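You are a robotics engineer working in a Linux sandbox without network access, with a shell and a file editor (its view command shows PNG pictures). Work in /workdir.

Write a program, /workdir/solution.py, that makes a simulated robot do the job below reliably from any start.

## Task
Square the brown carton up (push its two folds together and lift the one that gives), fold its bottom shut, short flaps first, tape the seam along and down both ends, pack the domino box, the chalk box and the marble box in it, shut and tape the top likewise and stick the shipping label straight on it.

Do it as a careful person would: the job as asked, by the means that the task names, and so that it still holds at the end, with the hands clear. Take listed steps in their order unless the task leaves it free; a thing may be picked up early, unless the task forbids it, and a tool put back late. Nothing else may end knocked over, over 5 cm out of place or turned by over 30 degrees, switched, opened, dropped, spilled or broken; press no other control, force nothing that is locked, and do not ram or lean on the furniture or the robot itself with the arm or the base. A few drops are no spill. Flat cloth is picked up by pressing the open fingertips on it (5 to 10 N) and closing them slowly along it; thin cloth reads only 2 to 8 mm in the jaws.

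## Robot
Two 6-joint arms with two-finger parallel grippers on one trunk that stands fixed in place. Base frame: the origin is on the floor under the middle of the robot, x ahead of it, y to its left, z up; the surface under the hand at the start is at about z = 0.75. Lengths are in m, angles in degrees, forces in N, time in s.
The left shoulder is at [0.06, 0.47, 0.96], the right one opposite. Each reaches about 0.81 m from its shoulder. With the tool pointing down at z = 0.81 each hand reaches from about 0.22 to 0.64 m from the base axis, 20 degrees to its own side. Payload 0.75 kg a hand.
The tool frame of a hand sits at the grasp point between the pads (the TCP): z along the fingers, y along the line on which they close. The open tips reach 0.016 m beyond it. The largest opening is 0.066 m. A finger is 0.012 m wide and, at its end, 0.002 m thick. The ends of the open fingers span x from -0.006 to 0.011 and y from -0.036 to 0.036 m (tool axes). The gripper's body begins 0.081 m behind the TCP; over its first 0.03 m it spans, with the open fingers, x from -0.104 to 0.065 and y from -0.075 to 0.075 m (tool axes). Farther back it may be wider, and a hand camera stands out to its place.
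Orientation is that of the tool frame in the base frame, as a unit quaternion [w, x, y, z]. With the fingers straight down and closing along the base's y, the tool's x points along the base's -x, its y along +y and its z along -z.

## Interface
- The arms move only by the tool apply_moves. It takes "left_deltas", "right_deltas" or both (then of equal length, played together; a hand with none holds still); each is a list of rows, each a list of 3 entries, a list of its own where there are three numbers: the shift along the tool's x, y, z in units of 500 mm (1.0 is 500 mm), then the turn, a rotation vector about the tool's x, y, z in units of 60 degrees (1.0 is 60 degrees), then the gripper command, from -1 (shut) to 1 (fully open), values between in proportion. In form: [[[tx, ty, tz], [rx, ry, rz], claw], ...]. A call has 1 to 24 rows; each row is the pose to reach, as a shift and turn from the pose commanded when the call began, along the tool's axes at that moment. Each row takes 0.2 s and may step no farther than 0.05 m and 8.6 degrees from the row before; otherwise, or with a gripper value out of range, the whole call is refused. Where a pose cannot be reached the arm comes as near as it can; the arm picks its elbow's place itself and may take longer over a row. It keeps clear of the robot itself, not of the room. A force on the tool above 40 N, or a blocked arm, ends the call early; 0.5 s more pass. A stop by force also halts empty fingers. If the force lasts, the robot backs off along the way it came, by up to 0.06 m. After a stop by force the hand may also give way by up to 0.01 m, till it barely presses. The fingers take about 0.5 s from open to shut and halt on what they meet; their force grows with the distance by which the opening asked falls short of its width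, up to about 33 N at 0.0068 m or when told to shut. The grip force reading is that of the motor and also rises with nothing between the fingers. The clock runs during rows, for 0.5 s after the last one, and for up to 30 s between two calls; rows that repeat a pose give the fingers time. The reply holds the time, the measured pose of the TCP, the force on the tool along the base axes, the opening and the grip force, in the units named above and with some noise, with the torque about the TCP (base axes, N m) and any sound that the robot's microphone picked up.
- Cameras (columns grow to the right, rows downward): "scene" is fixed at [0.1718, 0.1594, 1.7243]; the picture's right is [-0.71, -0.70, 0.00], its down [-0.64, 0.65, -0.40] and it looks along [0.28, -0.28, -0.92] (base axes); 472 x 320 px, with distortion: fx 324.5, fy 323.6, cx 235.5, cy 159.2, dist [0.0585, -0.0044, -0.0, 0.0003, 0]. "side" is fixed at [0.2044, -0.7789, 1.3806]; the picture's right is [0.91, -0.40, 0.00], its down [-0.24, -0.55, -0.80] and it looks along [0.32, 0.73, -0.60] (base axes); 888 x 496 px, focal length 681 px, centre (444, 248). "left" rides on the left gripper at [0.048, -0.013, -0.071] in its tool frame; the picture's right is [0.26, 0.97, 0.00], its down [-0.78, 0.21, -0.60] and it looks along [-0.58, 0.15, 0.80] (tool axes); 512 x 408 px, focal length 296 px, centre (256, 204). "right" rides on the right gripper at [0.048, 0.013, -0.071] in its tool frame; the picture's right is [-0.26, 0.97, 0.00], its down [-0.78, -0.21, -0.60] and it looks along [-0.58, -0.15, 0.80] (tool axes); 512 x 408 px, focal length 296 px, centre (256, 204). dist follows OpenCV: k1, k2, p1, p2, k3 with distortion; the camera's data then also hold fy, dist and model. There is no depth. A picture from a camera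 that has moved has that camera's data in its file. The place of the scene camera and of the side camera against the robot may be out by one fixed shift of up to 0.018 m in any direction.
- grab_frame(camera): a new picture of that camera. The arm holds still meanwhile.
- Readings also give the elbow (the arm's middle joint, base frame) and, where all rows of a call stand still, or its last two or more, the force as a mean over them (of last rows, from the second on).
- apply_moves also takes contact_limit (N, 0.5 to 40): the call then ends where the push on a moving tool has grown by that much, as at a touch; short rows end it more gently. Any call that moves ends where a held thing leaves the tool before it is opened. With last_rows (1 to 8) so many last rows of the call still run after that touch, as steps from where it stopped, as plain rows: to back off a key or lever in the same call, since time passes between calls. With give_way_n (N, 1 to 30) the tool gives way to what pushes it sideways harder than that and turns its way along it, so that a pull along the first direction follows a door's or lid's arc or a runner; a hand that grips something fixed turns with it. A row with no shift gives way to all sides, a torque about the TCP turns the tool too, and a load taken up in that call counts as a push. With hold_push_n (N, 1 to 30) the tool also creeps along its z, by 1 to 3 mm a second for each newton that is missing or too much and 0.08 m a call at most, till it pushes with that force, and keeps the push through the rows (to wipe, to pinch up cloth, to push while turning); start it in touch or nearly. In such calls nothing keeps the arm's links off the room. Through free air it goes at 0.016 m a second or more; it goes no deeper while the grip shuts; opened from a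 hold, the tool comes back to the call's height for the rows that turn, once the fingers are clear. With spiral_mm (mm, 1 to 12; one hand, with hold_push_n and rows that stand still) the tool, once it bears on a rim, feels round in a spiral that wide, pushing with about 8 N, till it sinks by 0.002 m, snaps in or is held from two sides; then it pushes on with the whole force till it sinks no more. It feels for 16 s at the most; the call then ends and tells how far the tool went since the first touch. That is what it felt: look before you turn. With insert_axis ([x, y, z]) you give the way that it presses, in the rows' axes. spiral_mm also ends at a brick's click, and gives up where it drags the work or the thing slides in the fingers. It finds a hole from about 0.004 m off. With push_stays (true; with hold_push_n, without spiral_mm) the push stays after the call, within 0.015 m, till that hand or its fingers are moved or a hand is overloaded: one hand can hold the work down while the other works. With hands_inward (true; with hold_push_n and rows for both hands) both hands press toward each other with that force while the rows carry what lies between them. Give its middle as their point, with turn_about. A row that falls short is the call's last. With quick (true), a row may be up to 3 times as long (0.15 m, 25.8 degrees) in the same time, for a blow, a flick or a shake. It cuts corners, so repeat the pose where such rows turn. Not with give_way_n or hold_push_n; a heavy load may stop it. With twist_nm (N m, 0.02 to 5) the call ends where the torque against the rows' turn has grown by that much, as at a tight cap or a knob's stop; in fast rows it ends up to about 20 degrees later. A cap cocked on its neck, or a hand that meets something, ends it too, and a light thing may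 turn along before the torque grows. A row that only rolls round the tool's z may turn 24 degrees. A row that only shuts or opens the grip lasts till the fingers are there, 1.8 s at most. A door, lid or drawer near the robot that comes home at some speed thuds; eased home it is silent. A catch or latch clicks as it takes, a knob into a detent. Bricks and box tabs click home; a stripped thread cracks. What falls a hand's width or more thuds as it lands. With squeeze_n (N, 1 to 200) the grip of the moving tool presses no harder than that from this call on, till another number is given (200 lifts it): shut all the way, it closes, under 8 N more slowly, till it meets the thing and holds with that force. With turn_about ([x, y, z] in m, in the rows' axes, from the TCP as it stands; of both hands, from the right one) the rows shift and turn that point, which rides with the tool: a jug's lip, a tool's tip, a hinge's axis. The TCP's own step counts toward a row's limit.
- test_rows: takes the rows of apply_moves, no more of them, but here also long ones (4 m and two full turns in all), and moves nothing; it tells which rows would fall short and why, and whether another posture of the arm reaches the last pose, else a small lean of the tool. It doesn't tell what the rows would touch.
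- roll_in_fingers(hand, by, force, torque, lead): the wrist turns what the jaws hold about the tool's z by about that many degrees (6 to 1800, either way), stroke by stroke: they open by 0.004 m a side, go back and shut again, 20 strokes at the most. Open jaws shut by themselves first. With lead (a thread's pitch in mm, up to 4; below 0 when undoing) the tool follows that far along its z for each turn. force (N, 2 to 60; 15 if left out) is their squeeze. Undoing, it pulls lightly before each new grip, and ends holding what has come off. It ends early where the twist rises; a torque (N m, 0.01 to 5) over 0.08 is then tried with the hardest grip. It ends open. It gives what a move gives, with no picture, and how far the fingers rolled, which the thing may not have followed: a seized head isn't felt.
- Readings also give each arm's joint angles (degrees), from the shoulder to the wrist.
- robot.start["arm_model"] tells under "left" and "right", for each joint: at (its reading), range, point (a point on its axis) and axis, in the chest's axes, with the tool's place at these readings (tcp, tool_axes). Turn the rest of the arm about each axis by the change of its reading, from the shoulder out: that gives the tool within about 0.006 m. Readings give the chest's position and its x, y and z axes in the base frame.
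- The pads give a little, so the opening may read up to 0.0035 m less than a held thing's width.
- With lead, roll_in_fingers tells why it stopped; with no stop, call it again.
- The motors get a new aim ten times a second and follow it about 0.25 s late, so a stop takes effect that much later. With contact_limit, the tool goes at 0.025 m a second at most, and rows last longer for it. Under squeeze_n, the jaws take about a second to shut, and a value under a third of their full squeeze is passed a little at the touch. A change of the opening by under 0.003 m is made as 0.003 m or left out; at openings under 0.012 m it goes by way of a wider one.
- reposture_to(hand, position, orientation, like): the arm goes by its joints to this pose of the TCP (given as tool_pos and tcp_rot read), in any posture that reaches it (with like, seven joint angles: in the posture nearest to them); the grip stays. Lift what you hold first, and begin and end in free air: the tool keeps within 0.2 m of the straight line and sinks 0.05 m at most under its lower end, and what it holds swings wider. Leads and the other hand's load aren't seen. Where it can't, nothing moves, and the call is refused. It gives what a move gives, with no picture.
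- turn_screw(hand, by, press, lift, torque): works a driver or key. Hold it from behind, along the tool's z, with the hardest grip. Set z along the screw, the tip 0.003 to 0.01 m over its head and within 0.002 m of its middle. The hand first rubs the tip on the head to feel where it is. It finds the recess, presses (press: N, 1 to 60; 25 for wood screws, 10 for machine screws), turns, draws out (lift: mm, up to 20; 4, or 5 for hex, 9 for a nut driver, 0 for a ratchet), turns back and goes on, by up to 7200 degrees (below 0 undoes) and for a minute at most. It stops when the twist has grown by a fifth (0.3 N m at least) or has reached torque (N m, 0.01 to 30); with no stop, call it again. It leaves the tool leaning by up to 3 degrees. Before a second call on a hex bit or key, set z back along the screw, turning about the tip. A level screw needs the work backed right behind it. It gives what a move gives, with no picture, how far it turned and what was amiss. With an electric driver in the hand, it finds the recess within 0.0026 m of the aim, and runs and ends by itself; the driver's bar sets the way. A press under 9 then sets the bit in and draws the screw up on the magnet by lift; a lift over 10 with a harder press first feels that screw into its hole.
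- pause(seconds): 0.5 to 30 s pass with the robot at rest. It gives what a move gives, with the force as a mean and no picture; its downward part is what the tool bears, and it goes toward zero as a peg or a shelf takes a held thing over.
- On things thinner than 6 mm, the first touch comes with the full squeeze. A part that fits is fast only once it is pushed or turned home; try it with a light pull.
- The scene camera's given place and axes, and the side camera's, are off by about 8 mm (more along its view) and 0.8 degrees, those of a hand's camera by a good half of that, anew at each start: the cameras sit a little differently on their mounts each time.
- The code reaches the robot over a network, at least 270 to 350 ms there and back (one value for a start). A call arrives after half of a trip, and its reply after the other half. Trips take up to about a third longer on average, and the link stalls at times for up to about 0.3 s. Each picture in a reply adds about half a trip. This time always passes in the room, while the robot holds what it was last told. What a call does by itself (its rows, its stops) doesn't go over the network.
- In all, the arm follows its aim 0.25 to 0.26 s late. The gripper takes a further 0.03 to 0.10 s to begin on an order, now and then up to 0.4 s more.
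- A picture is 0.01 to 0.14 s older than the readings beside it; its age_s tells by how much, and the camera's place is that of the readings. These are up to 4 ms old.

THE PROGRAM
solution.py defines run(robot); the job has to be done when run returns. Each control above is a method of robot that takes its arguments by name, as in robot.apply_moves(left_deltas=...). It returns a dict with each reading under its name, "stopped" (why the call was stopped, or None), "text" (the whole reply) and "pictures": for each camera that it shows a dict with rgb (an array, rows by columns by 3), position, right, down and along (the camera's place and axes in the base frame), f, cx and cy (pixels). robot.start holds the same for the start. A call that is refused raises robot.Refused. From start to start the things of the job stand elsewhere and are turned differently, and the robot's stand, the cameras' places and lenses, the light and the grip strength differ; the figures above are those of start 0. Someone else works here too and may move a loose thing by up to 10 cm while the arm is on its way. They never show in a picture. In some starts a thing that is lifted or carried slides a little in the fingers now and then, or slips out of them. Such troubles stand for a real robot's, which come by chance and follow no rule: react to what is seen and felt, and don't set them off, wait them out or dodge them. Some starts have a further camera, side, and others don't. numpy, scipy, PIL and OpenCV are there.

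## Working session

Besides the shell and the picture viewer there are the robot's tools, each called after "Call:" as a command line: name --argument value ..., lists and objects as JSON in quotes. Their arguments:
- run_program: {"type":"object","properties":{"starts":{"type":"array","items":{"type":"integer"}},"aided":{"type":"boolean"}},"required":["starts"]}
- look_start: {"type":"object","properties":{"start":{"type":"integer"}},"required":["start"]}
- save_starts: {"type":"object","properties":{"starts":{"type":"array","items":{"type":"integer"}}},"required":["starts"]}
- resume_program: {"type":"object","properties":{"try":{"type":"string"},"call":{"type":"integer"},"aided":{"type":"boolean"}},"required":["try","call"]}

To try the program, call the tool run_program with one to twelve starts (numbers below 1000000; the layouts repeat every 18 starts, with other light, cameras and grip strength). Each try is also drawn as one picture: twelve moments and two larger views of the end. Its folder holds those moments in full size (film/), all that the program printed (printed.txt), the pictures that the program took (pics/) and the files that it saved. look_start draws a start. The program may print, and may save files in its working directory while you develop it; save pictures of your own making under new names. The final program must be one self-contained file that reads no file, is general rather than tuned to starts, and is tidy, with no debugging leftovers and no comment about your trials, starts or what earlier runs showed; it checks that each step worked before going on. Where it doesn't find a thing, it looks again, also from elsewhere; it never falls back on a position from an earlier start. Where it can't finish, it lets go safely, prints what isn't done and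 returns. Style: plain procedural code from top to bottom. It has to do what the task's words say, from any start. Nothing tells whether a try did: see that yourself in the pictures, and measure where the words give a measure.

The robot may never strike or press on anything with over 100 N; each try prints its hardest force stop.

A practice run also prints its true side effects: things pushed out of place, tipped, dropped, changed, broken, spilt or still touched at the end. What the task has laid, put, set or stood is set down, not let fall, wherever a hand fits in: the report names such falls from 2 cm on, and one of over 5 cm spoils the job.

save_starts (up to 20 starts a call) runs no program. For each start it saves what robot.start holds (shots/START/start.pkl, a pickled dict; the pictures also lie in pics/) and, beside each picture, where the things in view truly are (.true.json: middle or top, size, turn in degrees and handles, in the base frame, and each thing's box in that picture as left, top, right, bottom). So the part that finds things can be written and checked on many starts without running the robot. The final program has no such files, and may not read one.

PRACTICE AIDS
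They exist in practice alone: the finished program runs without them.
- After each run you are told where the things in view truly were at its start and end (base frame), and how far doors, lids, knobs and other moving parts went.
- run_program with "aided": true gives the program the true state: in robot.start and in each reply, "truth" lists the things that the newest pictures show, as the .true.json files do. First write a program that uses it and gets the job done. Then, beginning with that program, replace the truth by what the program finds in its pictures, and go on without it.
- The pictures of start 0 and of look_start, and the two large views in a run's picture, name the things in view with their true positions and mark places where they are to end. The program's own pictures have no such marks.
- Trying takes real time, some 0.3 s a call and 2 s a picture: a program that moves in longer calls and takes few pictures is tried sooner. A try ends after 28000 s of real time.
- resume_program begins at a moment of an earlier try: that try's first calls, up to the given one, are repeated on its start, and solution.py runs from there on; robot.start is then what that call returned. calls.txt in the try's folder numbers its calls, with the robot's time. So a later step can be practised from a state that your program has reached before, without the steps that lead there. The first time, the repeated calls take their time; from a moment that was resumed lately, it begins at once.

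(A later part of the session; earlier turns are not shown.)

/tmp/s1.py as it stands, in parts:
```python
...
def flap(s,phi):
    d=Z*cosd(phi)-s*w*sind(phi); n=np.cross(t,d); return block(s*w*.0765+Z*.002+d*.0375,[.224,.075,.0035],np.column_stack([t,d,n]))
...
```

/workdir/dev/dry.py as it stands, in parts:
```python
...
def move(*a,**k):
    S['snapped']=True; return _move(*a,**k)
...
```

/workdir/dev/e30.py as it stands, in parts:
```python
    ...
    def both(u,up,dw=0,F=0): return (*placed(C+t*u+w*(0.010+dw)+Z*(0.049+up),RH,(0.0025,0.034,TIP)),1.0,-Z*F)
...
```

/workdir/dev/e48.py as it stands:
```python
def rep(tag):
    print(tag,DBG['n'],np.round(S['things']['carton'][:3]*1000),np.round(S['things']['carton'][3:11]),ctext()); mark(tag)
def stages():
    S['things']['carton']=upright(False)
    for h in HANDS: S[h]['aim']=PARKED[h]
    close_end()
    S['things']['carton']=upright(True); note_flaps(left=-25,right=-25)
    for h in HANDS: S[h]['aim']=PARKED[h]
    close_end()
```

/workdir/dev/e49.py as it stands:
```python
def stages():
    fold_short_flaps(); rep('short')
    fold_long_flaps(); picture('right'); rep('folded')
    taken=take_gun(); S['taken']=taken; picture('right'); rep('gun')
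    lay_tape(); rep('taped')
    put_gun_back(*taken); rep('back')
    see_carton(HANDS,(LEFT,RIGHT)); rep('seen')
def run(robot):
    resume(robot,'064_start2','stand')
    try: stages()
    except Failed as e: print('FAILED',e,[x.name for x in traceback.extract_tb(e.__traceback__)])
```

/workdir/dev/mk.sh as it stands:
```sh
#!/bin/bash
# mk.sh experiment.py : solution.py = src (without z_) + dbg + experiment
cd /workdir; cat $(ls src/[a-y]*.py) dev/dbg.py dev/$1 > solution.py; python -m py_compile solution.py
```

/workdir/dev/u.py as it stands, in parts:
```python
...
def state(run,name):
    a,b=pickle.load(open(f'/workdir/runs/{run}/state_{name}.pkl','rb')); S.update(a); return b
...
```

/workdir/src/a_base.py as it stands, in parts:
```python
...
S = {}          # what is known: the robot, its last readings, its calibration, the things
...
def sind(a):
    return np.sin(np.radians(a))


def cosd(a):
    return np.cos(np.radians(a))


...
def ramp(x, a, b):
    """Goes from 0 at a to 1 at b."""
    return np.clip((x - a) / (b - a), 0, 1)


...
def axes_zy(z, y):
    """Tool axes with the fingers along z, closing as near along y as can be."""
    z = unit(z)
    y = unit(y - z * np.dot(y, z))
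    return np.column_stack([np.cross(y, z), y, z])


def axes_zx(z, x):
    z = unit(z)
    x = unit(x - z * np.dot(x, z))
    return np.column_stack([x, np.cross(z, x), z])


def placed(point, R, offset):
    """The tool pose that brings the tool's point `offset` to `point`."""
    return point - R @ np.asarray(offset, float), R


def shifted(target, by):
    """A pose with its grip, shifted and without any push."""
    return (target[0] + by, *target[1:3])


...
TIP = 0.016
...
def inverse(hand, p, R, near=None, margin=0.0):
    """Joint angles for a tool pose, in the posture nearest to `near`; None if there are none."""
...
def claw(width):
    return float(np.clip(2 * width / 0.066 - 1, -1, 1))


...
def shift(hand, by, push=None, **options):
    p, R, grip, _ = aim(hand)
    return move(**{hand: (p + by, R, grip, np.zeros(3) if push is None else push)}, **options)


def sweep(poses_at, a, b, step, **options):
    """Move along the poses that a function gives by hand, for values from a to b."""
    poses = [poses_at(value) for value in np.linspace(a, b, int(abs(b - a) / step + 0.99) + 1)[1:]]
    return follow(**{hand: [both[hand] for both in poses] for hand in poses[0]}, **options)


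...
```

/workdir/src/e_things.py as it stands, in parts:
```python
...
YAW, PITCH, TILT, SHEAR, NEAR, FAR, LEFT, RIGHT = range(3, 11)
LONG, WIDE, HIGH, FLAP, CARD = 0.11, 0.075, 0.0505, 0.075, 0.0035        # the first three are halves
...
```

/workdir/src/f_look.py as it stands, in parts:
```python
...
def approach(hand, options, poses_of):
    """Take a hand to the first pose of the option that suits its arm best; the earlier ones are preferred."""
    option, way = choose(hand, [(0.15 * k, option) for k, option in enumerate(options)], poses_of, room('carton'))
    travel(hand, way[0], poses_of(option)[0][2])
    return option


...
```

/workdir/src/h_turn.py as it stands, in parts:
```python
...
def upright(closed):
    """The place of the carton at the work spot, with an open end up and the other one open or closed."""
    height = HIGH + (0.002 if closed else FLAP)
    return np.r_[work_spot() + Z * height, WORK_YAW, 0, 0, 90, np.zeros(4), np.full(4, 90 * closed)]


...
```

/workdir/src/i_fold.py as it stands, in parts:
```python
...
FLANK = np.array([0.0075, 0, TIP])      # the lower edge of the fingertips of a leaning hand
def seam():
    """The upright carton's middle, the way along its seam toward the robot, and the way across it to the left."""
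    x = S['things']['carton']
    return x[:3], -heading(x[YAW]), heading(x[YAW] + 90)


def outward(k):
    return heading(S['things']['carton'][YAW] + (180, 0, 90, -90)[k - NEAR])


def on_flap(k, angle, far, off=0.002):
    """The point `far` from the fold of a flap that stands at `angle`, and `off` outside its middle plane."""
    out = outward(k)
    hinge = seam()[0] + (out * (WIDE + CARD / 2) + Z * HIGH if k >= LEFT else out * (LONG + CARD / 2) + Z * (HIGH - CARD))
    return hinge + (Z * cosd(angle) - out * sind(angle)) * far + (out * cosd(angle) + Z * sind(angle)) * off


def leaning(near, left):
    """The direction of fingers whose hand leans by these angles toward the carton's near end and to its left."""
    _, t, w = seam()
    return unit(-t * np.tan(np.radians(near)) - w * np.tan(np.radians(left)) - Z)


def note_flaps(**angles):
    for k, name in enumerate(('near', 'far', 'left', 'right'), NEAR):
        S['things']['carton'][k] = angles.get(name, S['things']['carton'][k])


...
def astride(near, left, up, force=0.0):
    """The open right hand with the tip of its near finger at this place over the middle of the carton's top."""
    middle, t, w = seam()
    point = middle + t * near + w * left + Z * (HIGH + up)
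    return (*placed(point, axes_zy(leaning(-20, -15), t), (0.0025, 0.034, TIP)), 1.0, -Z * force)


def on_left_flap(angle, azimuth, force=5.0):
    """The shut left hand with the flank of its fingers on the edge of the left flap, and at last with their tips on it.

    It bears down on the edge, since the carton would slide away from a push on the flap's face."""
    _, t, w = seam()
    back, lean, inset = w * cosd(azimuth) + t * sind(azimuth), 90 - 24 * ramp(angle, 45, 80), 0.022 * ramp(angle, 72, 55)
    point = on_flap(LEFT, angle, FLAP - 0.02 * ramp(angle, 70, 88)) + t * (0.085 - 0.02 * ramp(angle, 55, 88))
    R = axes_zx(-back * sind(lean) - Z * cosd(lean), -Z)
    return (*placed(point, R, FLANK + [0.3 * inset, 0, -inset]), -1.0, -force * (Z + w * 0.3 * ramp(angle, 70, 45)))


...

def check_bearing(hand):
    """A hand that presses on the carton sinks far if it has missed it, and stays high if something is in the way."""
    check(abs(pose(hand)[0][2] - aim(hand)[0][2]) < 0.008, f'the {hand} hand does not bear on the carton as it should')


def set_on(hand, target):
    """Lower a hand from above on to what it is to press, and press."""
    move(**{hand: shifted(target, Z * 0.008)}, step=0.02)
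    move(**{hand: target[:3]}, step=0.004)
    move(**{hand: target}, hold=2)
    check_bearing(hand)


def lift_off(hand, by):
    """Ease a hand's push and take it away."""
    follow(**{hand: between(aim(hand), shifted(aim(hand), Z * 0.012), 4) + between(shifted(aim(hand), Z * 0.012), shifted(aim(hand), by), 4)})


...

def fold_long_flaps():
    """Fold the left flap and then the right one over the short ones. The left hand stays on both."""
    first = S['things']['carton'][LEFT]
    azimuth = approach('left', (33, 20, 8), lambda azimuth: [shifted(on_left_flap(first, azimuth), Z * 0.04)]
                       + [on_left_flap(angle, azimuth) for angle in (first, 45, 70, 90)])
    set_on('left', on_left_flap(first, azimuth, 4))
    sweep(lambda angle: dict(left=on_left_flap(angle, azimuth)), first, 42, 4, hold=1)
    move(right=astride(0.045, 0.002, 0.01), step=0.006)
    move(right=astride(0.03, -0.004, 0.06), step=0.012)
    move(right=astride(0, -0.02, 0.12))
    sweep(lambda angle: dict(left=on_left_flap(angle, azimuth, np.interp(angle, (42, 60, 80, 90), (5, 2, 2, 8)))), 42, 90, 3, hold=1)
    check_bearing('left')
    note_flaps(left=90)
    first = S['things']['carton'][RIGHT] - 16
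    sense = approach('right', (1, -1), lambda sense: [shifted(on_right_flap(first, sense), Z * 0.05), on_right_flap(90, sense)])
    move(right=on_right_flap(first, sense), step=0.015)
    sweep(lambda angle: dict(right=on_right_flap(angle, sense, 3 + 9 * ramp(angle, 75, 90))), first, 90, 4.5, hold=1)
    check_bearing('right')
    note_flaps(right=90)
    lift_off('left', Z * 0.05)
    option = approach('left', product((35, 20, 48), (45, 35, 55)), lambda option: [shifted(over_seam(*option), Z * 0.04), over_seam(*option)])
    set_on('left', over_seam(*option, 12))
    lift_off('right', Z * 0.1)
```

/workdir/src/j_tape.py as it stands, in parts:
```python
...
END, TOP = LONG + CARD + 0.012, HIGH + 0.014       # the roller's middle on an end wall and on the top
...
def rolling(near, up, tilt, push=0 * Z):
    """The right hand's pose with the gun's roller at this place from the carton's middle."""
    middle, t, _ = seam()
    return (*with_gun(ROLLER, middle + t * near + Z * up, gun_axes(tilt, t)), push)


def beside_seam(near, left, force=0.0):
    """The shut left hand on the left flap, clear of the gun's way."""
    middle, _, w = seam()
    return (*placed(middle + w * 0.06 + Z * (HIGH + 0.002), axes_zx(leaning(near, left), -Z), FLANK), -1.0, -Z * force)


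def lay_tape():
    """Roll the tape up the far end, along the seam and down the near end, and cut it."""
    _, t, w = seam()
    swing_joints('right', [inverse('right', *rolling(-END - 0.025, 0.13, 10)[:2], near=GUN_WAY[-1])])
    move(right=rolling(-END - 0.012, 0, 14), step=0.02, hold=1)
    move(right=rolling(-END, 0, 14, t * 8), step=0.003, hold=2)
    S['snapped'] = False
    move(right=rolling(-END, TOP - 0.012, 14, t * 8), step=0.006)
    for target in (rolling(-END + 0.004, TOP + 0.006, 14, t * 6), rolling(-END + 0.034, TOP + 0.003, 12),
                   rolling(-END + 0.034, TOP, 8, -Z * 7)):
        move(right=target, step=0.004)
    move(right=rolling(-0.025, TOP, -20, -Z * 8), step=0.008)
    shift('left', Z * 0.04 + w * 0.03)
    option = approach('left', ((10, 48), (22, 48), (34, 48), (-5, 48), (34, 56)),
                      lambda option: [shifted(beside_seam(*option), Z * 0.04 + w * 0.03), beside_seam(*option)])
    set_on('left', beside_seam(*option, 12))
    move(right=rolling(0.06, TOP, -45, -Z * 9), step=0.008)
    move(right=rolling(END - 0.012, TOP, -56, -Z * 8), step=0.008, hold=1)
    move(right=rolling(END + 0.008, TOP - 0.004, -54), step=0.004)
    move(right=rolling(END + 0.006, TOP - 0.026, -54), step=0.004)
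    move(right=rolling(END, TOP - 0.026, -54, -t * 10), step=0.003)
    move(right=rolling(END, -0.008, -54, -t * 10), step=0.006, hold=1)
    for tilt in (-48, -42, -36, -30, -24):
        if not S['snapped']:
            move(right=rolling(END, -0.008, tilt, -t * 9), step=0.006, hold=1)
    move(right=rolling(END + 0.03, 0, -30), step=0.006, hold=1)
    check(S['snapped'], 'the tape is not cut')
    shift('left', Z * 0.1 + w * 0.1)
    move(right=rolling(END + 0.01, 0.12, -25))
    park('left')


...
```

```bash
cd /workdir && cat dev/e30.py; cut -c1-170 runs/044_start1/printed.txt | head -30; echo; cat dev/e29.py | head -30;  cut -c1-170 runs/043_start1/printed.txt | head -30
```

```text
def edge_press(hinge,out,back,phi,pitch,s):
    R=axes_zx(-back*sind(pitch)-Z*cosd(pitch),-Z)
    at=on_flap(hinge,out,max(phi,0),0.075,0.002)+out*0.075*sind(max(-phi,0))+Z*0.005*ramp(-phi,0,15)
    push=(-Z*5-out*1.5*(1-ramp(phi,45,70)))*ramp(phi,-5,22)
    return (*placed(at,R,(0.008+0.3*s,0,TIP-s)),-1.0,push)
def run(robot):
    resume(robot,'043_start1','held'); C,t,w=seam()
    RH=axes_zy(leaning(t,w,-20,-15),t)
    def both(u,up,dw=0,F=0): return (*placed(C+t*u+w*(0.010+dw)+Z*(0.049+up),RH,(0.0025,0.034,TIP)),1.0,-Z*F)
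    flapA=lambda phi: edge_press(C+w*0.0765+Z*0.0505+t*0.085,w,unit(w+t*0.65),phi,90-14*ramp(phi,45,70),0.022)
    flapB=lambda phi: edge_press(C-w*0.0765+Z*0.0505+t*0.09,-w,unit(w+t*0.65),phi,57+14*ramp(phi,45,85),0.035)
    move(left=flapA(-20),step=0.015)
    arcs(lambda phi: dict(left=flapA(phi)),-20,55,4,hold=1); show('A55'); carton()
    if flaps().get('fbo',50)<38: return
    move(right=both(0.04,0.05,-0.008),step=0.01); move(right=both(0.02,0.11,-0.01)); carton()
    arcs(lambda phi: dict(left=flapA(phi)),55,86,4,hold=1); show('A','l'); carton(); side()
    if flaps().get('fbo',90)<78: return
    C,t,w=seam()
    RV=axes_zy(leaning(t,w,-15,-10),t); onA=(*placed(C-t*0.07+w*0.035+Z*0.0523,RV,(0.0025,0,TIP)),-1.0)
    move(right=raised(onA,Z*0.09)); move(right=raised(onA,Z*0.008),step=0.02); move(right=(*onA,-Z*11),step=0.003,hold=1); show('onA','r'); carton(); mark('A')
    shift('left',Z*0.12)
    move(left=raised(flapB(-10),Z*0.03)); move(left=flapB(-10),step=0.01); qs()
    arcs(lambda phi: dict(left=flapB(phi)),-10,50,4,hold=1); show('B50','l'); carton()
    arcs(lambda phi: dict(left=flapB(phi)),50,90,4); shift('left',0*Z,-Z*10,hold=1); show('B'); carton(); side()
    shift('right',Z*0.12-w*0.05); show('alone','l'); carton(); side(); mark('B')
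95 A55 l [338 -77 992] err [6.6 4.1 6.7] [-0.8  0.3  0.6] F [0.1, 10.5, 8.0] gap 0.0 
95 A55 r [ 394 -122  915] err [-1.4 -3.  -1.2] [-0.6 -0.4  1.1] F [0.1, -4.4, -2.1] gap 0.0652 
    carton  mid [ 397 -133  876] u [ 0.86 -0.5  -0.  ] v [-0.  0. -1.] th 88.0 babo=-1 bat=1 fbo=45 ft=-0 lbo=100 rbo=102 rt=-0
    carton  mid [ 399 -134  881] u [ 0.89 -0.45  0.05] v [ 0.04 -0.02 -1.  ] th 87.4 babo=-1 bat=2 fbo=46 ft=-1 lbo=89 rbo=84 rt=-0
98 A l [323 -96 943] err [-1.  -0.8 -4.2] [ 0.5 -0.4 -0.3] F [-3.3, 3.1, 8.8] gap 0.0 
    carton  mid [ 399 -128  883] u [ 0.88 -0.47  0.06] v [ 0.05 -0.03 -1.  ] th 87.4 babo=-1 bat=0 fbo=88 ft=4 lbo=90 rbo=89 rt=-0
102 onA r [ 482 -136  948] err [ 0.9 -4.1 -3.2] [-0.8 -0.   0.2] F [5.8, 2.8, 3.7] gap 0.0 
    carton  mid [ 398 -127  879] u [ 0.88 -0.47  0.02] v [ 0.02 -0.01 -1.  ] th 87.5 babo=-1 fbo=87 ft=3 lbo=90 lt=0 rbo=89 rt=-0
MARK A call 102
    q  [[68, 40, 55, 28, 32, -34], [32, 38, 56, 17, 86, -33]]
106 B50 l [ 308 -130 1003] err [-4.2 -0.2 13.8] [-1.1 -0.7 -0.6] F [2.0, -7.6, 7.1] gap 0.0 
    carton  mid [ 398 -120  876] u [ 0.86 -0.52  0.  ] v [ 0. -0. -1.] th 88.3 babo=28 bat=-0 fbo=83 ft=2 lbo=89 lt=0 rbo=89
108 B l [ 321 -109  941] err [-0.2  2.1 -6.1] [ 0.6 -0.1 -0.1] F [1.4, -3.3, 10.4] gap 0.0 
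108 B r [ 481 -137  947] err [ 0.5 -4.6 -3.5] [-0.7  0.1 -0. ] F [1.2, 0.7, 0.7] gap 0.0 
    carton  mid [ 397 -128  876] u [ 0.89 -0.46  0.  ] v [ 0. -0. -1.] th 88.5 babo=90 bat=0 fbo=87 lbo=90 lt=0 rbo=90 rt=-0
110 alone l [ 321 -109  940] err [-0.2  2.3 -6.3] [0.5 0.  0.1] F [2.1, -3.3, 12.1] gap 0.0 
    carton  mid [ 397 -128  876] u [ 0.89 -0.46 -0.  ] v [-0.  0. -1.] th 88.5 babo=90 bat=0 fbo=87 ft=2 lbo=90 rbo=90 rt=-0
MARK B call 111

def edge_press(hinge,out,back,phi):
    pitch=90-13*ramp(phi,35,55)-25*ramp(phi,76,92); s=0.022-0.040*ramp(phi,48,76)
    R=axes_zx(-back*sind(pitch)-Z*cosd(pitch),-Z)
    at=on_flap(hinge,out,max(phi,0),0.075+min(s,0),0.002)+out*0.075*sind(max(-phi,0))+Z*0.005*ramp(-phi,0,15)
    push=(-Z*4.2-out*1.5*(1-ramp(phi,35,60)))*ramp(phi,-5,22)
    return (*placed(at,R,(0.008+0.3*max(s,0),0,TIP-max(s,0))),-1.0,push)
def run(robot):
    resume(robot,'036_start1','stand'); C,t,w=seam()
    def shortpush(out,phi): return -(out*cosd(phi)+Z*sind(phi))*3*ramp(phi,0,30)
    def right(phi):
        R=axes_zy(leaning(t,w,-8-12*ramp(phi,20,90),-15),t)
        return (*placed(on_flap(C-t*0.112+Z*0.047,-t,phi,0.056,0.002)+w*0.018,R,(0.0025,-0.033,TIP)),1.0,shortpush(-t,phi))
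    RL=axes_zx(leaning(t,w,46,0),-Z)
    def left(phi):
        return (*placed(on_flap(C+t*0.112+Z*0.047,t,phi,0.056-0.016*ramp(phi,50,100),0.002)+w*0.018,RL,(0.007,0,TIP)),-1.0,shortpush(t,phi))
    RH=axes_zy(leaning(t,w,-20,-15),t)
    def both(u,up,dw=0,F=0): return (*placed(C+t*u+w*(0.010+dw)+Z*(0.049+up),RH,(0.0025,0.034,TIP)),1.0,-Z*F)
    flapA=lambda phi: edge_press(C+w*0.0765+Z*0.0505+t*0.075,w,unit(w+t*0.5),phi)
    flapB=lambda phi: edge_press(C-w*0.0765+Z*0.0505-t*0.02,-w,unit(-w-t*0.4),phi)
    goto('right',raised(right(-15),Z*0.04),right(90),both(0.047,0)); goto('left',raised(left(-15),Z*0.05+t*0.02),left(90))
    P=lambda phi: dict(left=left(phi),right=right(phi))
    move(**P(-15),step=0.02)
    arcs(P,-15,50,5,hold=1); carton()
    if abs(ctruth()[2]-90)>6: return
    arcs(P,50,100,4,hold=1); show('100'); carton()
    move(right=both(0.030,0.004,0.004,3),step=0.005)
    move(right=both(0.047,-0.013,0,5.5),step=0.005,hold=1); show('both','r'); carton()
    move(left=raised(left(100),Z*0.09+t*0.07))
    goto('left',raised(flapA(-20),Z*0.04+w*0.01),*[flapA(k) for k in range(0,91,10)]); move(left=flapA(-20),step=0.015); carton(); mark('held')
    if min(flaps().get('lbo',90),flaps().get('rbo',90))<88: return
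    carton  mid [ 398 -136  876] u [ 0.84 -0.53  0.  ] v [ 0.  0. -1.] th 89.5 babo=-1 fbo=0 ft=0 lbo=46 lt=0 rbo=46 rt=-0
87 100 l [342 -77 931] err [ 1.2  0.3 -3.5] [0.3 0.3 0.3] F [2.9, -4.0, 6.8] gap 0.0 
87 100 r [ 431 -138  940] err [-0.2  0.3 -1.5] [-0.2 -0.1  0.5] F [-0.1, 2.1, 5.5] gap 0.0657 
    carton  mid [ 399 -135  876] u [ 0.84 -0.54  0.  ] v [ 0.  0. -1.] th 89.5 babo=-1 fbo=0 ft=1 lbo=99 lt=0 rbo=105 rt=-0
89 both r [ 395 -120  913] err [-0.6 -0.6 -3.6] [-0.7 -0.   0.3] F [7.9, 6.1, 0.9] gap 0.0658 
    carton  mid [ 395 -132  876] u [ 0.85 -0.53 -0.  ] v [-0.  0. -1.] th 90.1 babo=-1 bat=-0 fbo=0 ft=1 lbo=102 rbo=105 rt=-0
    carton  mid [ 395 -132  876] u [ 0.85 -0.53 -0.  ] v [-0.  0. -1.] th 90.1 babo=-1 bat=-0 fbo=0 ft=1 lbo=101 rbo=102 rt=-0
MARK held call 93
94 A28 l [ 358  -63 1007] err [ 2.   1.1 -1.2] [-0.   0.2  0.4] F [-0.9, 6.0, 8.4] gap 0.0 
    carton  mid [ 395 -134  876] u [ 0.85 -0.52 -0.  ] v [-0.  0. -1.] th 89.4 babo=-1 bat=1 fbo=25 ft=-1 lbo=100 rbo=102 rt=-0
95 A50 l [349 -80 996] err [4.2 3.  6. ] [-0.4 -0.6  0.4] F [2.0, 1.7, 1.5] gap 0.0 
95 A50 r [ 394 -119  916] err [-1.6 -0.3 -0.8] [-0.3 -0.3  0.3] F [3.7, 2.2, 1.0] gap 0.0657 
    carton  mid [ 395 -134  876] u [ 0.85 -0.52 -0.  ] v [-0.  0. -1.] th 89.4 babo=-1 bat=1 fbo=40 ft=-1 lbo=100 rbo=102 rt=-0
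    carton  mid [ 394 -137  876] u [ 0.87 -0.5  -0.  ] v [-0.  0. -1.] th 89.8 babo=-1 bat=3 fbo=37 ft=-1 lbo=86 rbo=85 rt=-0
99 A75 l [347 -64 952] err [ 1.1 -0.3 -3.6] [ 0.4  0.  -0.4] F [1.5, -3.1, 6.8] gap 0.0 
    carton  mid [ 407 -103  889] u [ 0.85 -0.52  0.04] v [-0.07 -0.18 -0.98] th 89.9 babo=-1 bat=-0 fbo=86 ft=10 lbo=90 rbo=90 rt=-0
101 A l [342 -69 935] err [ -3.3   0.3 -10. ] [ 0.8  0.3 -0.7] F [-1.1, 1.0, 8.2] gap 0.0 
    carton  mid [408 -95 876] u [ 0.82 -0.57 -0.  ] v [-0.  0. -1.] th 89.8 babo=-1 bat=-0 fbo=90 ft=3 lbo=90 rbo=97 rt=-0
MARK A call 101
105 B50 r [ 413 -118  995] err [-0.9  0.1  5.2] [ 0.3 -0.6 -0.1] F [-1.5, -1.0, 2.8] gap 0.0 
    carton  mid [408 -94 876] u [ 0.82 -0.57 -0.  ] v [-0.  0. -1.] th 89.8 babo=40 bat=-2 fbo=90 ft=4 lbo=90 rbo=97 rt=-0
107 B l [336 -74 937] err [-9.7 -4.9 -7.2] [ 0.6  0.7 -1. ] F [-3.5, -0.2, 11.5] gap 0.0 
107 B r [ 413 -127  963] err [ 1.4  3.6 18.2] [ 1.7 -1.4 -0.2] F [-1.4, -0.4, 24.5] gap 0.0 
    carton  mid [ 397 -114  876] u [ 0.79 -0.61 -0.  ] v [ 0.    0.01 -1.  ] th 91.0 babo=67 bat=11 fbo=90 ft=-3 lbo=90 rbo=92 rt=-0
MARK B call 108
```

```bash
cd /workdir && cat dev/e37.py dev/e38.py dev/e39.py; cut -c1-190 runs/053_start1/printed.txt | head -50
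```

```text
def run(robot):
    resume(robot,'051_start1','gun'); C,t,w=seam()
    RO=roller_true() if real() else ROLLER; S['right']['point']=RO; print(RO)
    def at(u,z,n,F=0*Z): return (*placed(C+t*u+Z*z,gunR(n,t)@turn(Y*5),RO),-1.0,F)
    U,H=0.1135+0.012,0.0525+0.012
    move(right=at(-U-0.012,0.0,14),step=0.02,hold=1); where('near')
    move(right=at(-U,0.0,14,t*8),step=0.003,hold=2); where('press')
    move(right=at(-U,H-0.012,14,t*8),step=0.006); where('up')
    move(right=at(-U+0.004,H+0.006,14,t*6),step=0.004); where('corner')
    move(right=at(-U+0.034,H+0.003,12),step=0.004); where('over')
    move(right=at(-U+0.034,H,8,-Z*7),step=0.004); where('press')
    move(right=at(-0.01,H,-22,-Z*8),step=0.008); where('mid'); carton()
    if real() and (gun_frame()[0]-C)@t<-0.03: return
    shift('left',Z*0.05+w*0.06+t*0.02); carton(); mark('mid')
    RL=axes_zx(leaning(t,w,10,48),-Z); onA=(*placed(C+t*0.0+w*0.060+Z*0.0523,RL,(0.007,0,TIP)),-1.0)
    goto('left',raised(onA,Z*0.04+w*0.03),onA); move(left=raised(onA,Z*0.005),step=0.02); move(left=(*onA,-Z*12),step=0.003,hold=1); show('onA','l'); carton()
    move(right=at(0.06,H,-45,-Z*9),step=0.008); where('60')
    move(right=at(U-0.012,H,-56,-Z*8),step=0.008,hold=1); where('end'); carton(); side(); mark('end')
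    move(right=at(U,H-0.006,-56,-Z*4-t*2),step=0.004); where('corner')
    move(right=at(U,H-0.02,-56,-t*6),step=0.004); where('round')
    move(right=at(U,0.0,-56,-t*6),step=0.006,hold=1); where('down'); carton(); side(); scene(); mark('down')
    for n in(-48,-40,-32,-24):
        move(right=at(U,0.0,n,-t*5),step=0.006,hold=1); where('cut')
    side()
    move(right=at(U+0.03,0.0,-30),step=0.006,hold=1); where('off'); carton(); side(); scene()
def run(robot):
    resume(robot,'053_start1','end'); C,t,w=seam()
    RO=roller_true() if real() else ROLLER; S['right']['point']=RO; print(RO)
    def at(u,z,n,F=0*Z): return (*placed(C+t*u+Z*z,gunR(n,t)@turn(Y*5),RO),-1.0,F)
    U,H=0.1135+0.012,0.0525+0.012
    move(right=at(U+0.008,H-0.004,-54),step=0.004); where('corner')
    move(right=at(U+0.006,H-0.026,-54),step=0.004); where('round')
    move(right=at(U,H-0.026,-54,-t*10),step=0.003); where('press')
    move(right=at(U,-0.008,-54,-t*10),step=0.006,hold=1); where('down'); carton(); side(); scene(); mark('down')
    for n in(-48,-42,-36,-30):
        move(right=at(U,-0.008,n,-t*9),step=0.006,hold=1); where('cut')
        cut=real() and 'snap' in S['read']['text']
        if cut: break
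    side()
    move(right=at(U+0.03,0.0,-30),step=0.006,hold=1); where('off'); carton()
    if real() and not cut: return
    move(right=at(U+0.01,0.11,-25)); shift('left',Z*0.08+w*0.06+t*0.06); mark('cut')
    swing(left=(A(.36,.15,1.1),axes_zx(leaning(t,w,10,35),-Z)))
    for q in((0,-12,102,0,-16,0),(0,-12,102,0,16,0),(-10,-12,122,90,55,130)): swing_joints({'right':(A(*q),-1.0)})
    scene(); side()
    G=A(0.358,-0.389,0.785); a=heading(10); b=np.cross(Z,a)
    P=G+a*(GA+0.004)-b*0.017-Z*0.003; R0=axes_zx(-Z,a); R=turn(a*11)@R0
    R1=gunR(-62,heading(155)); N=gpt(.1415,-.058,.029); N0=P+R0@N
    path=[placed(N0+Z*0.010*np.sqrt(1-Rk[2,2]**2),Rk,N) for _,Rk in between((P,R),(P,R1),18)]
    swing(right=(path[-1][0]+Z*0.10,gunR(-75,heading(155)))); move(right=path[-1],step=0.02); gun('down')
    S['right']['weight']=(0*Z,0*Z)
    follow(right=path[::-1]+[(P,R)],hold=1); gun('laid'); set_grip('right',claw(0.05),hold=3); gun('open'); empty('right')
    move(right=(P-R[:,2]*0.1,R)); mark('back')
    set_grip('left',1.0); goto('left',look_pose('left',C+t*0.2+Z*0.13+w*0.03,C+t*0.11+Z*0.02,Z)); picture('left')
    goto('right',look_pose('right',C-t*0.17+Z*0.14-w*0.08,C-t*0.11+Z*0.02,w)); picture('right')
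def run(robot):
    resume(robot,'055_start1','back'); C,t,w=seam(); DBG['quiet']=False
    def hands(tau,roll,out,dz,F,g,u=0.03):
        P={}
        for h in HANDS:
            n=-SIDE[h]*w; z=-n*cosd(tau)-Z*sind(tau); R=turn(z*roll)@axes_zx(z,Z)
            P[h]=(*placed(C+n*(0.0785+out)+Z*(0.035+dz)+t*u,R,(0.0,0,TIP+0.001)),g,-n*F)
        return P
    def st(tag): print(tag,[np.round(A(t,w,Z)@(pose(h)[0]-C)*1000) for h in HANDS],[np.round(A(t,w,Z)@S['read'][h+'_wrist_force'],1) for h in HANDS],np.round((seam()[0]-C)*1000,1))
    first=True
    for tau,g,F in((25,1.0,8),(8,1.0,8),(0,1.0,8),(0,-1.0,8),(0,1.0,16)):
        P=hands(tau,0,0.025,0,0,g)
        if first:
            for h in HANDS: goto(h,raised(P[h],Z*0.08),P[h],hands(0,0,0,0,0,g)[h])
        first=False
        move(**P); move(**hands(tau,0,0.0,0,0,g),step=0.006); move(**hands(tau,0,0,0,F,g),step=0.0006,hold=1); st(f'{tau} {g} squeeze')
        move(**hands(tau,0,0,0.015,F,g),step=0.003,hold=1); st('   up')
        move(**hands(tau,0,0,-0.002,F,g),step=0.003,hold=1); move(**hands(tau,0,0.02,0,0,g),step=0.004)
    qs(); side()
[0.178  0.038  0.0221]
137 near roller [-142.   -2.    3.] n 14 gun 13 piv 5 err [-2.  1.  4.] F [-0.8  0.5 -1.1] Tz 0.01 gap 0.0218 C [ 397. -128.  876.] 
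   >> 138 ['heard: rip']
138 press roller [-127.    0.   -3.] n 18 gun 12 piv 6 err [ 1.  1. -1.] F [-13.2   3.9  -6.4] Tz -0.96 gap 0.0225 C [ 397. -128.  876.] 
   >> 139 ['heard: rip']
139 up roller [-126.   -2.   46.] n 19 gun 12 piv 6 err [ 2.  1. -3.] F [-5.  -0.2 -9.8] Tz -0.75 gap 0.0228 C [ 397. -126.  876.] 
140 corner roller [-100.   -2.   73.] n 20 gun 18 piv 6 err [ 6.  4. -1.] F [-1.8  0.2 -8. ] Tz -0.00 gap 0.0218 C [ 397. -126.  876.] 
141 over roller [-96.  -2.  67.] n 12 gun 11 piv 6 err [-2.  0.  4.] F [-8.4  4.4 -4. ] Tz 0.04 gap 0.0218 C [ 397. -126.  876.] 
   >> 142 ['heard: rip']
142 press roller [-95.  -3.  64.] n 7 gun 7 piv 7 err [-1.  0.  3.] F [-5.4  3.2  2.8] Tz 0.56 gap 0.0218 C [ 397. -126.  876.] 
   >> 143 ['heard: rip, rip, rip, rip, rip']
143 mid roller [-19.  -8.  65.] n -23 gun -23 piv 6 err [-2. -1. -0.] F [-4.9  5.4  3.8] Tz -0.43 gap 0.0218 C [ 397. -126.  876.] 
    carton  mid [ 397 -126  876] u [ 0.89 -0.45  0.  ] v [ 0.  0. -1.] th 88.7 babo=90 bat=0 fbo=90 ft=1 lbo=90 rbo=90 rt=-0
    carton  mid [ 397 -126  876] u [ 0.89 -0.45 -0.  ] v [-0.  0. -1.] th 88.7 babo=90 fbo=90 ft=1 lbo=90 rbo=90 rt=-0
MARK mid call 144
148 onA l [427 -67 943] err [-0.9  0.1 -1.2] [ 0.3 -0.3 -0.1] F [1.8, -2.1, 15.4] gap 0.0 
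    carton  mid [ 397 -126  876] u [ 0.89 -0.45 -0.  ] v [ 0.  0. -1.] th 88.7 babo=90 fbo=90 ft=1 lbo=90 rbo=90 rt=-0
   >> 149 ['heard: rip, rip']
149 60 roller [49. -8. 64.] n -43 gun -47 piv 6 err [-2. -1. -4.] F [-2.3  0.8  6.8] Tz -0.74 gap 0.0223 C [ 397. -126.  876.] 
   >> 150 ['heard: rip, rip']
150 end roller [104.  -8.  64.] n -53 gun -58 piv 6 err [-2.  0. -5.] F [-4.3 -4.4  2.8] Tz -0.60 gap 0.0223 C [ 397. -126.  876.] 
    carton  mid [ 397 -126  876] u [ 0.89 -0.45 -0.  ] v [ 0.  0. -1.] th 88.7 babo=90 fbo=90 ft=1 lbo=90 rbo=90 rt=-0
MARK end call 151
152 corner roller [119.  -7.  57.] n -55 gun -56 piv 6 err [-1.  0. -3.] F [-2.7 -4.6 -1.1] Tz 0.15 gap 0.0218 C [ 397. -126.  876.] 
153 round roller [118.  -6.  59.] n -59 gun -59 piv 4 err [2. 1. 7.] F [5.3 0.7 2.1] Tz 0.74 gap 0.0218 C [ 397. -127.  876.] 
154 down roller [119.  -3.  58.] n -65 gun -70 piv 0 err [12.  1. 20.] F [ 9.8  0.9 11.9] Tz -0.71 gap 0.0225 C [ 405. -133.  876.] 
    carton  mid [ 405 -133  876] u [ 0.91 -0.42 -0.  ] v [ 0.  0. -1.] th 88.8 babo=90 fbo=90 ft=-0 lbo=90 rbo=90 rt=-0
MARK down call 156
157 cut roller [119.  -3.  58.] n -56 gun -63 piv -0 err [11.  1. 21.] F [10.9  3.9  4.5] Tz -0.48 gap 0.0231 C [ 411. -136.  876.] 
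158 cut roller [118.  -4.  59.] n -48 gun -54 piv -1 err [13.  0. 28.] F [12.1  3.8  8.4] Tz -0.29 gap 0.023 C [ 410. -136.  876.] 
159 cut roller [120.  -3.  57.] n -40 gun -43 piv -3 err [10.  0. 38.] F [11.   5.  12.9] Tz -0.30 gap 0.0224 C [ 411. -136.  876.] 
   >> 160 ['heard: snap']
160 cut roller [127. -19.  29.] n -30 gun -30 piv -5 err [ 3. -0. 19.] F [7.4 3.1 3.7] Tz 0.15 gap 0.0218 C [ 411. -136.  876.] 
162 off roller [174. -19.   7.] n -30 gun -29 piv -3 err [ 0. -0.  3.] F [-3.  -5.8 -2.1] Tz 0.19 gap 0.0218 C [ 411. -136.  876.] 
    carton  mid [ 411 -136  876] u [ 0.91 -0.41 -0.  ] v [-0.  0. -1.] th 88.8 babo=90 fbo=90 ft=-0 lbo=90 rbo=90 rt=-0
```

```bash
cd /workdir
python - <<'E'
f='src/i_fold.py'
s=open(f).read()
a=s.index('def on_left_flap'); b=s.index('def check_bearing')
s=s[:a]+'''def on_edge(k, angle, near, back, lean, inset, force):
    """A shut hand that bears down on the edge of a long flap with the flank of its fingers, its wrist toward `back`.

    The fingers do not slip there, whereas the carton would slide away from a push on the flap's face."""
    R = axes_zx(-back * sind(lean) - Z * cosd(lean), -Z)
    return (*placed(on_flap(k, angle, FLAP) + seam()[1] * near, R, FLANK + [0.3 * inset, 0, -inset]), -1.0, force)


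def on_long_flap(k, angle, azimuth):
    """The left hand pushes the left flap over, or pulls the right one over and comes to lie across the seam."""
    _, t, w = seam()
    force = np.interp(angle, (-25, 0, 78, 90), (2.5, 5, 5, 10 if k == RIGHT else 6)) * (Z + outward(k) * 0.3 * ramp(angle, 70, 45))
    lean, inset = (90 - 14 * ramp(angle, 45, 70), 0.022) if k == LEFT else (57 + 14 * ramp(angle, 45, 85), 0.035)
    return on_edge(k, angle, 0.087, w * cosd(azimuth) + t * sind(azimuth), lean, inset, -force)


def on_left_flap(near, left, sense):
    """The shut right hand pressing on the far part of the folded left flap."""
    middle, t, w = seam()
    R = axes_zy(leaning(near, left), t * sense)
    return (*placed(middle - t * 0.07 + w * 0.04 + Z * (HIGH + 0.002), R, (0.0025, 0, TIP)), -1.0, -Z * 11)


'''+s[b:]
a=s.index('def fold_long_flaps')
s=s[:a]+'''def fold_long_flap(k, goal):
    """Set the left hand on a long flap and fold it to an angle. Gives the function for that hand's further poses."""
    first = S['things']['carton'][k]
    azimuth = approach('left', (33, 24, 42), lambda azimuth: [shifted(on_long_flap(k, first, azimuth), Z * 0.04)]
                       + [on_long_flap(k, angle, azimuth) for angle in (first, 45, 70, 90)])

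    def poses_at(angle):
        return dict(left=on_long_flap(k, angle, azimuth))

    set_on('left', poses_at(first)['left'])
    sweep(poses_at, first, goal, 4, hold=1)
    return poses_at


def fold_long_flaps():
    """Fold the left flap and then the right one over the short ones. The left hand stays on both."""
    poses_at = fold_long_flap(LEFT, 42)
    move(right=astride(0.045, 0.002, 0.01), step=0.006)
    move(right=astride(0.03, -0.004, 0.06), step=0.012)
    move(right=astride(0, -0.02, 0.12))
    sweep(poses_at, 42, 88, 4, hold=1)
    check_bearing('left')
    note_flaps(left=90)
    option = approach('right', product((-8, 4), (0, -8), (1, -1)), lambda option: [shifted(on_left_flap(*option), Z * 0.07), on_left_flap(*option)])
    set_on('right', on_left_flap(*option))
    lift_off('left', Z * 0.1)
    fold_long_flap(RIGHT, 90)
    check_bearing('left')
    note_flaps(right=90)
    lift_off('right', Z * 0.1)
'''
open(f,'w').write(s)
f='src/j_tape.py'
s=open(f).read()
s=s.replace("shift('left', Z * 0.04 + w * 0.03)\n","lift_off('left', Z * 0.05 + w * 0.06 + t * 0.02)\n").replace("rolling(-0.025, TOP, -20","rolling(-0.015, TOP, -21").replace("shift('left', Z * 0.1 + w * 0.1)","lift_off('left', Z * 0.1 + w * 0.1)")
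open(f,'w').write(s)
E
python dev/dry.py e48.py $(cat dev/all.txt) 2>&1 | grep -v 'lay_tape:115  q5=1' | cut -c1-220 | head -50; bash dev/mk.sh e49.py
```

```text
009_start0
    FAILED [('close_end', 122), ('fold_long_flaps', 133), ('fold_long_flap', 110), ('approach', 128), ('choose', 106)] the left arm has no room or no reach
009_start1
    FAILED [('close_end', 122), ('fold_long_flaps', 133), ('fold_long_flap', 110), ('approach', 128), ('choose', 106)] the left arm has no room or no reach
060_start2
    FAILED [('close_end', 122), ('fold_long_flaps', 133), ('fold_long_flap', 110), ('approach', 128), ('choose', 106)] the left arm has no room or no reach
060_start3
    FAILED [('close_end', 122), ('fold_long_flaps', 133), ('fold_long_flap', 110), ('approach', 128), ('choose', 106)] the left arm has no room or no reach
060_start4
    FAILED [('close_end', 122), ('fold_long_flaps', 133), ('fold_long_flap', 110), ('approach', 128), ('choose', 106)] the left arm has no room or no reach
060_start5
    FAILED [('close_end', 122), ('fold_long_flaps', 133), ('fold_long_flap', 110), ('approach', 128), ('choose', 106)] the left arm has no room or no reach
060_start6
    FAILED [('close_end', 122), ('fold_long_flaps', 133), ('fold_long_flap', 110), ('approach', 128), ('choose', 106)] the left arm has no room or no reach
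009_start7
    FAILED [('close_end', 122), ('fold_long_flaps', 133), ('fold_long_flap', 110), ('approach', 128), ('choose', 106)] the left arm has no room or no reach
060_start8
    FAILED [('close_end', 122), ('fold_long_flaps', 133), ('fold_long_flap', 110), ('approach', 128), ('choose', 106)] the left arm has no room or no reach
```

```bash
cd /workdir && cat > /tmp/t1.py <<'E'
exec(open('/workdir/dev/u.py').read())
for run in ('060_start2','060_start5'):
  S.clear(); state(run,'survey')
  for y in (-0.16,-0.13):
    S['things']['carton']=upright(False); S['things']['carton'][1]=y; _,t,w=seam(); print(run,S['things']['carton'][:2])
    for az in (0,15,33,50):
      for l0 in (57,70,80):
        out=[]
        for a,up in ((0,.04),(0,0),(45,0),(90,0)):
            P=on_edge(RIGHT,a,0.087,w*cosd(az)+t*sind(az),l0+(71-l0)*ramp(a,45,85),0.035,0*Z); q=inverse('left',P[0]+Z*up,P[1])
            out.append('-' if q is None else '%3.0f/%3.0f/%4.0f'%(q[2],q[4],q[3]))
        print(az,l0,out)
E
python /tmp/t1.py
```

```text
060_start2 [ 0.395 -0.16 ]
0 57 ['-', '-', ' 38/ 60/  51', ' 62/ 54/  81']
0 70 ['-', '-', ' 51/ 54/  72', ' 62/ 54/  81']
0 80 [' 26/ 54/  74', ' 35/ 52/  80', ' 57/ 55/  89', ' 62/ 54/  81']
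15 57 ['-', ' 21/ 53/  33', ' 54/ 42/  47', ' 74/ 37/  93']
15 70 [' 40/ 39/  54', ' 47/ 35/  62', ' 66/ 35/  78', ' 74/ 37/  93']
15 80 [' 51/ 33/  81', ' 55/ 33/  91', ' 71/ 38/ 102', ' 74/ 37/  93']
33 57 [' 26/ 46/  11', ' 39/ 36/  14', ' 63/ 25/  27', ' 83/-18/ -55']
33 70 [' 51/ 19/  29', ' 57/ 14/  42', ' 74/ 13/  88', ' 83/-18/ -55']
33 80 [' 61/ 10/  93', ' 64/-12/ -57', ' 79/-21/ -43', ' 83/-18/ -55']
50 57 [' 25/ 47/ -14', ' 38/ 37/ -17', ' 63/ 23/ -18', ' 84/-13/  29']
50 70 [' 51/ 21/ -35', ' 56/ 16/ -48', ' 75/  8/ -92', ' 84/-13/  29']
50 80 [' 60/ 12/ -91', ' 64/-14/  64', ' 80/-18/  28', ' 84/-13/  29']
060_start2 [ 0.395 -0.13 ]
0 57 ['-', ' 26/ 63/  47', ' 54/ 57/  55', ' 71/ 55/  84']
0 70 [' 38/ 56/  64', ' 45/ 53/  68', ' 63/ 54/  76', ' 71/ 55/  84']
0 80 [' 48/ 53/  81', ' 52/ 52/  86', ' 68/ 57/  91', ' 71/ 55/  84']
15 57 [' 38/ 50/  36', ' 47/ 44/  41', ' 66/ 40/  53', ' 83/ 39/  98']
15 70 [' 55/ 36/  63', ' 60/ 34/  72', ' 75/ 36/  84', ' 83/ 39/  98']
15 80 [' 63/ 34/  90', ' 67/ 35/  98', ' 80/-41/ -74', ' 83/ 39/  98']
33 57 [' 48/ 36/  15', ' 55/ 29/  18', ' 73/ 22/  35', ' 91/-22/ -50']
33 70 [' 64/ 15/  43', ' 69/ 11/  65', ' 83/-15/ -77', ' 91/-22/ -50']
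33 80 [' 72/-12/ -64', ' 75/-16/ -45', ' 88/-25/ -40', ' 91/-22/ -50']
50 57 [' 48/ 36/ -16', ' 55/ 29/ -19', ' 74/ 18/ -19', ' 92/-17/  18']
50 70 [' 64/ 16/ -44', ' 68/ 12/ -65', ' 84/ -8/  58', ' 92/-17/  18']
50 80 [' 72/-13/  65', ' 75/-16/  46', ' 89/-22/  21', ' 92/-17/  18']
060_start5 [ 0.4161 -0.16  ]
0 57 ['-', '-', ' 28/ 64/  50', ' 56/ 56/  79']
0 70 ['-', '-', ' 44/ 57/  70', ' 56/ 56/  79']
0 80 ['-', ' 22/ 55/  75', ' 51/ 57/  86', ' 56/ 56/  79']
15 57 ['-', '-', ' 49/ 45/  47', ' 70/ 38/  90']
15 70 [' 32/ 42/  52', ' 41/ 38/  60', ' 61/ 38/  76', ' 70/ 38/  90']
15 80 [' 45/ 36/  78', ' 50/ 35/  87', ' 67/ 40/  99', ' 70/ 38/  90']
33 57 ['-', ' 32/ 39/  15', ' 59/ 27/  29', ' 79/-19/ -63']
33 70 [' 47/ 22/  32', ' 53/ 16/  44', ' 71/ 15/  83', ' 79/-19/ -63']
33 80 [' 57/ 12/  86', ' 61/-13/ -67', ' 76/-21/ -49', ' 79/-19/ -63']
50 57 ['-', ' 33/ 38/ -13', ' 60/ 23/ -13', ' 81/-12/  21']
50 70 [' 48/ 21/ -28', ' 53/ 15/ -40', ' 72/  6/ -85', ' 81/-12/  21']
50 80 [' 57/ 10/ -87', ' 61/-12/  63', ' 78/-17/  23', ' 81/-12/  21']
060_start5 [ 0.4161 -0.13  ]
0 57 ['-', '-', ' 48/ 60/  54', ' 66/ 57/  82']
0 70 [' 28/ 60/  62', ' 38/ 56/  67', ' 58/ 56/  74', ' 66/ 57/  82']
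0 80 [' 41/ 55/  79', ' 46/ 54/  84', ' 62/ 58/  89', ' 66/ 57/  82']
15 57 [' 30/ 54/  36', ' 41/ 47/  41', ' 61/ 42/  52', ' 79/ 40/  94']
15 70 [' 51/ 39/  62', ' 56/ 36/  70', ' 71/ 38/  82', ' 79/ 40/  94']
15 80 [' 59/ 36/  87', ' 63/ 36/  95', ' 76/ 42/ 103', ' 79/ 40/  94']
33 57 [' 44/ 38/  17', ' 52/ 31/  21', ' 70/ 24/  37', ' 88/-23/ -57']
33 70 [' 61/ 18/  45', ' 65/ 14/  64', ' 80/-17/ -83', ' 88/-23/ -57']
33 80 [' 69/-14/ -72', ' 72/-17/ -53', ' 85/-25/ -46', ' 88/-23/ -57']
50 57 [' 45/ 37/ -12', ' 52/ 30/ -15', ' 71/ 18/ -13', ' 90/-15/  11']
50 70 [' 62/ 15/ -36', ' 66/ 10/ -57', ' 82/ -6/  52', ' 90/-15/  11']
50 80 [' 69/-10/  63', ' 73/-14/  41', ' 87/-20/  15', ' 90/-15/  11']
```

```bash
cd /workdir
python - <<'E'
f='src/i_fold.py'
s=open(f).read()
a=s.index('def on_long_flap'); b=s.index('def check_bearing')
s=s[:a]+'''def on_left_flap(angle, azimuth):
    _, t, w = seam()
    force = np.interp(angle, (-25, 0), (2.5, 5)) * (Z + w * 0.3 * ramp(angle, 70, 45))
    return on_edge(LEFT, angle, 0.087, w * cosd(azimuth) + t * sind(azimuth), 90 - 14 * ramp(angle, 45, 70), 0.022, -force)


def on_right_flap(angle, sense):
    """The open right hand with its outer finger on the right flap. The other one comes to stand on the left flap."""
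    _, t, w = seam()
    point = on_flap(RIGHT, angle, 0.058) - t * 0.04 - w * 0.018 * sind(max(-angle, 0))
    push = (w * cosd(angle) - Z * sind(angle)) * np.interp(angle, (0, 30, 78, 90), (0, 3, 3, 12))
    return (*placed(point, axes_zy(leaning(-10, 0), w * sense), (0.0025, -0.021 * sense, TIP)), claw(0.04), push)


def pressing(near, left, R, width=0.0):
    """A hand with these axes that presses on the carton's top at this place from its middle."""
    middle, t, w = seam()
    return (*placed(middle + t * near + w * left + Z * (HIGH + 0.002), R, FLANK), claw(width), -Z * 12)


def from_left(azimuths, leans):
    """Axes of the left hand leaning to the left, and turned by an azimuth toward the carton's near end."""
    _, t, w = seam()
    return [axes_zx(-(w * cosd(a) + t * sind(a)) * sind(lean) - Z * cosd(lean), -Z) for a, lean in product(azimuths, leans)]


'''+s[b:]
a=s.index('def lift_off')
s=s[:a]+'''def press(hand, targets):
    """Bring a hand over the target that suits it best and press there."""
    set_on(hand, approach(hand, targets, lambda target: [shifted(target, Z * 0.045), target]))


'''+s[a:]
a=s.index('def fold_long_flap(')
s=s[:a]+'''def fold_long_flaps():
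    """Fold the left flap and then the right one over the short ones. The hands take turns in holding them down."""
    _, t, w = seam()
    first = S['things']['carton'][LEFT]
    azimuth = approach('left', (33, 20, 8), lambda azimuth: [shifted(on_left_flap(first, azimuth), Z * 0.04)]
                       + [on_left_flap(angle, azimuth) for angle in (first, 45, 70, 90)])
    set_on('left', on_left_flap(first, azimuth))
    sweep(lambda angle: dict(left=on_left_flap(angle, azimuth)), first, 42, 4, hold=1)
    move(right=astride(0.045, 0.002, 0.01), step=0.006)
    move(right=astride(0.03, -0.004, 0.06), step=0.012)
    move(right=astride(0, -0.02, 0.12))
    sweep(lambda angle: dict(left=on_left_flap(angle, azimuth)), 42, 86, 4, hold=1)
    check_bearing('left')
    note_flaps(left=90)
    press('right', [pressing(-0.06, 0.035, axes_zy(leaning(-8, left), t * sense)) for left, sense in product((0, -8), (1, -1))])
    lift_off('left', Z * 0.04 + w * 0.02)
    press('left', [pressing(0.04, 0.025, R) for R in from_left((20, 5, 35), (48, 40))])
    lift_off('right', Z * 0.1)
    first = S['things']['carton'][RIGHT] - 16
    sense = approach('right', (1, -1), lambda sense: [shifted(on_right_flap(first, sense), Z * 0.05), on_right_flap(90, sense)])
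    move(right=on_right_flap(first, sense), step=0.015)
    sweep(lambda angle: dict(right=on_right_flap(angle, sense)), first, 90, 4.5, hold=1)
    check_bearing('right')
    note_flaps(right=90)
    lift_off('left', Z * 0.04)
    press('left', [pressing(0.068, 0, R, 0.036 / abs(R[:, 1] @ w)) for R in from_left((55, 70, 42), (45, 35, 55))])
    lift_off('right', Z * 0.1)
'''
open(f,'w').write(s)
f='src/j_tape.py'
s=open(f).read()
a=s.index('def beside_seam'); b=s.index('def lay_tape')
s=s[:a]+s[b:]
a=s.index("    option = approach('left', ((10, 48)"); b=s.index("    move(right=rolling(0.06")
s=s[:a]+"    press('left', [pressing(0, 0.06, R) for R in from_left((9, 20, 32, -5), (49, 57))])\n"+s[b:]
s=s.replace("rolling(-0.015, TOP, -21","rolling(-0.025, TOP, -20")
open(f,'w').write(s)
E
python dev/dry.py e48.py $(cat dev/all.txt) 2>&1 | grep -v 'lay_tape:1..  q5=1' | cut -c1-220 | head -50; bash dev/mk.sh e49.py
```

```text
009_start0
    FAILED [('close_end', 114), ('fold_long_flaps', 140), ('lift_off', 106), ('follow', 292), ('track_of', 283)] the right hand cannot reach [ 0.469 -0.144  1.045]
009_start1
    FAILED [('close_end', 114), ('fold_long_flaps', 140), ('lift_off', 106), ('follow', 292), ('track_of', 283)] the right hand cannot reach [ 0.469 -0.144  1.042]
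060_start2
    FAILED [('close_end', 114), ('fold_long_flaps', 140), ('lift_off', 106), ('follow', 292), ('track_of', 283)] the right hand cannot reach [ 0.469 -0.144  1.048]
060_start3
    FAILED [('close_end', 114), ('fold_long_flaps', 140), ('lift_off', 106), ('follow', 292), ('track_of', 283)] the right hand cannot reach [ 0.469 -0.144  1.045]
060_start4
    FAILED [('close_end', 114), ('fold_long_flaps', 140), ('lift_off', 106), ('follow', 292), ('track_of', 283)] the right hand cannot reach [ 0.469 -0.144  1.048]
060_start5
    FAILED [('close_end', 114), ('fold_long_flaps', 140), ('lift_off', 106), ('follow', 292), ('track_of', 283)] the right hand cannot reach [ 0.484 -0.158  1.046]
060_start6
    FAILED [('close_end', 114), ('fold_long_flaps', 140), ('lift_off', 106), ('follow', 292), ('track_of', 283)] the right hand cannot reach [ 0.469 -0.144  1.046]
009_start7
    FAILED [('close_end', 114), ('fold_long_flaps', 140), ('lift_off', 106), ('follow', 292), ('track_of', 283)] the right hand cannot reach [ 0.469 -0.144  1.046]
060_start8
    FAILED [('close_end', 114), ('fold_long_flaps', 140), ('lift_off', 106), ('follow', 292), ('track_of', 283)] the right hand cannot reach [ 0.469 -0.144  1.045]
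```

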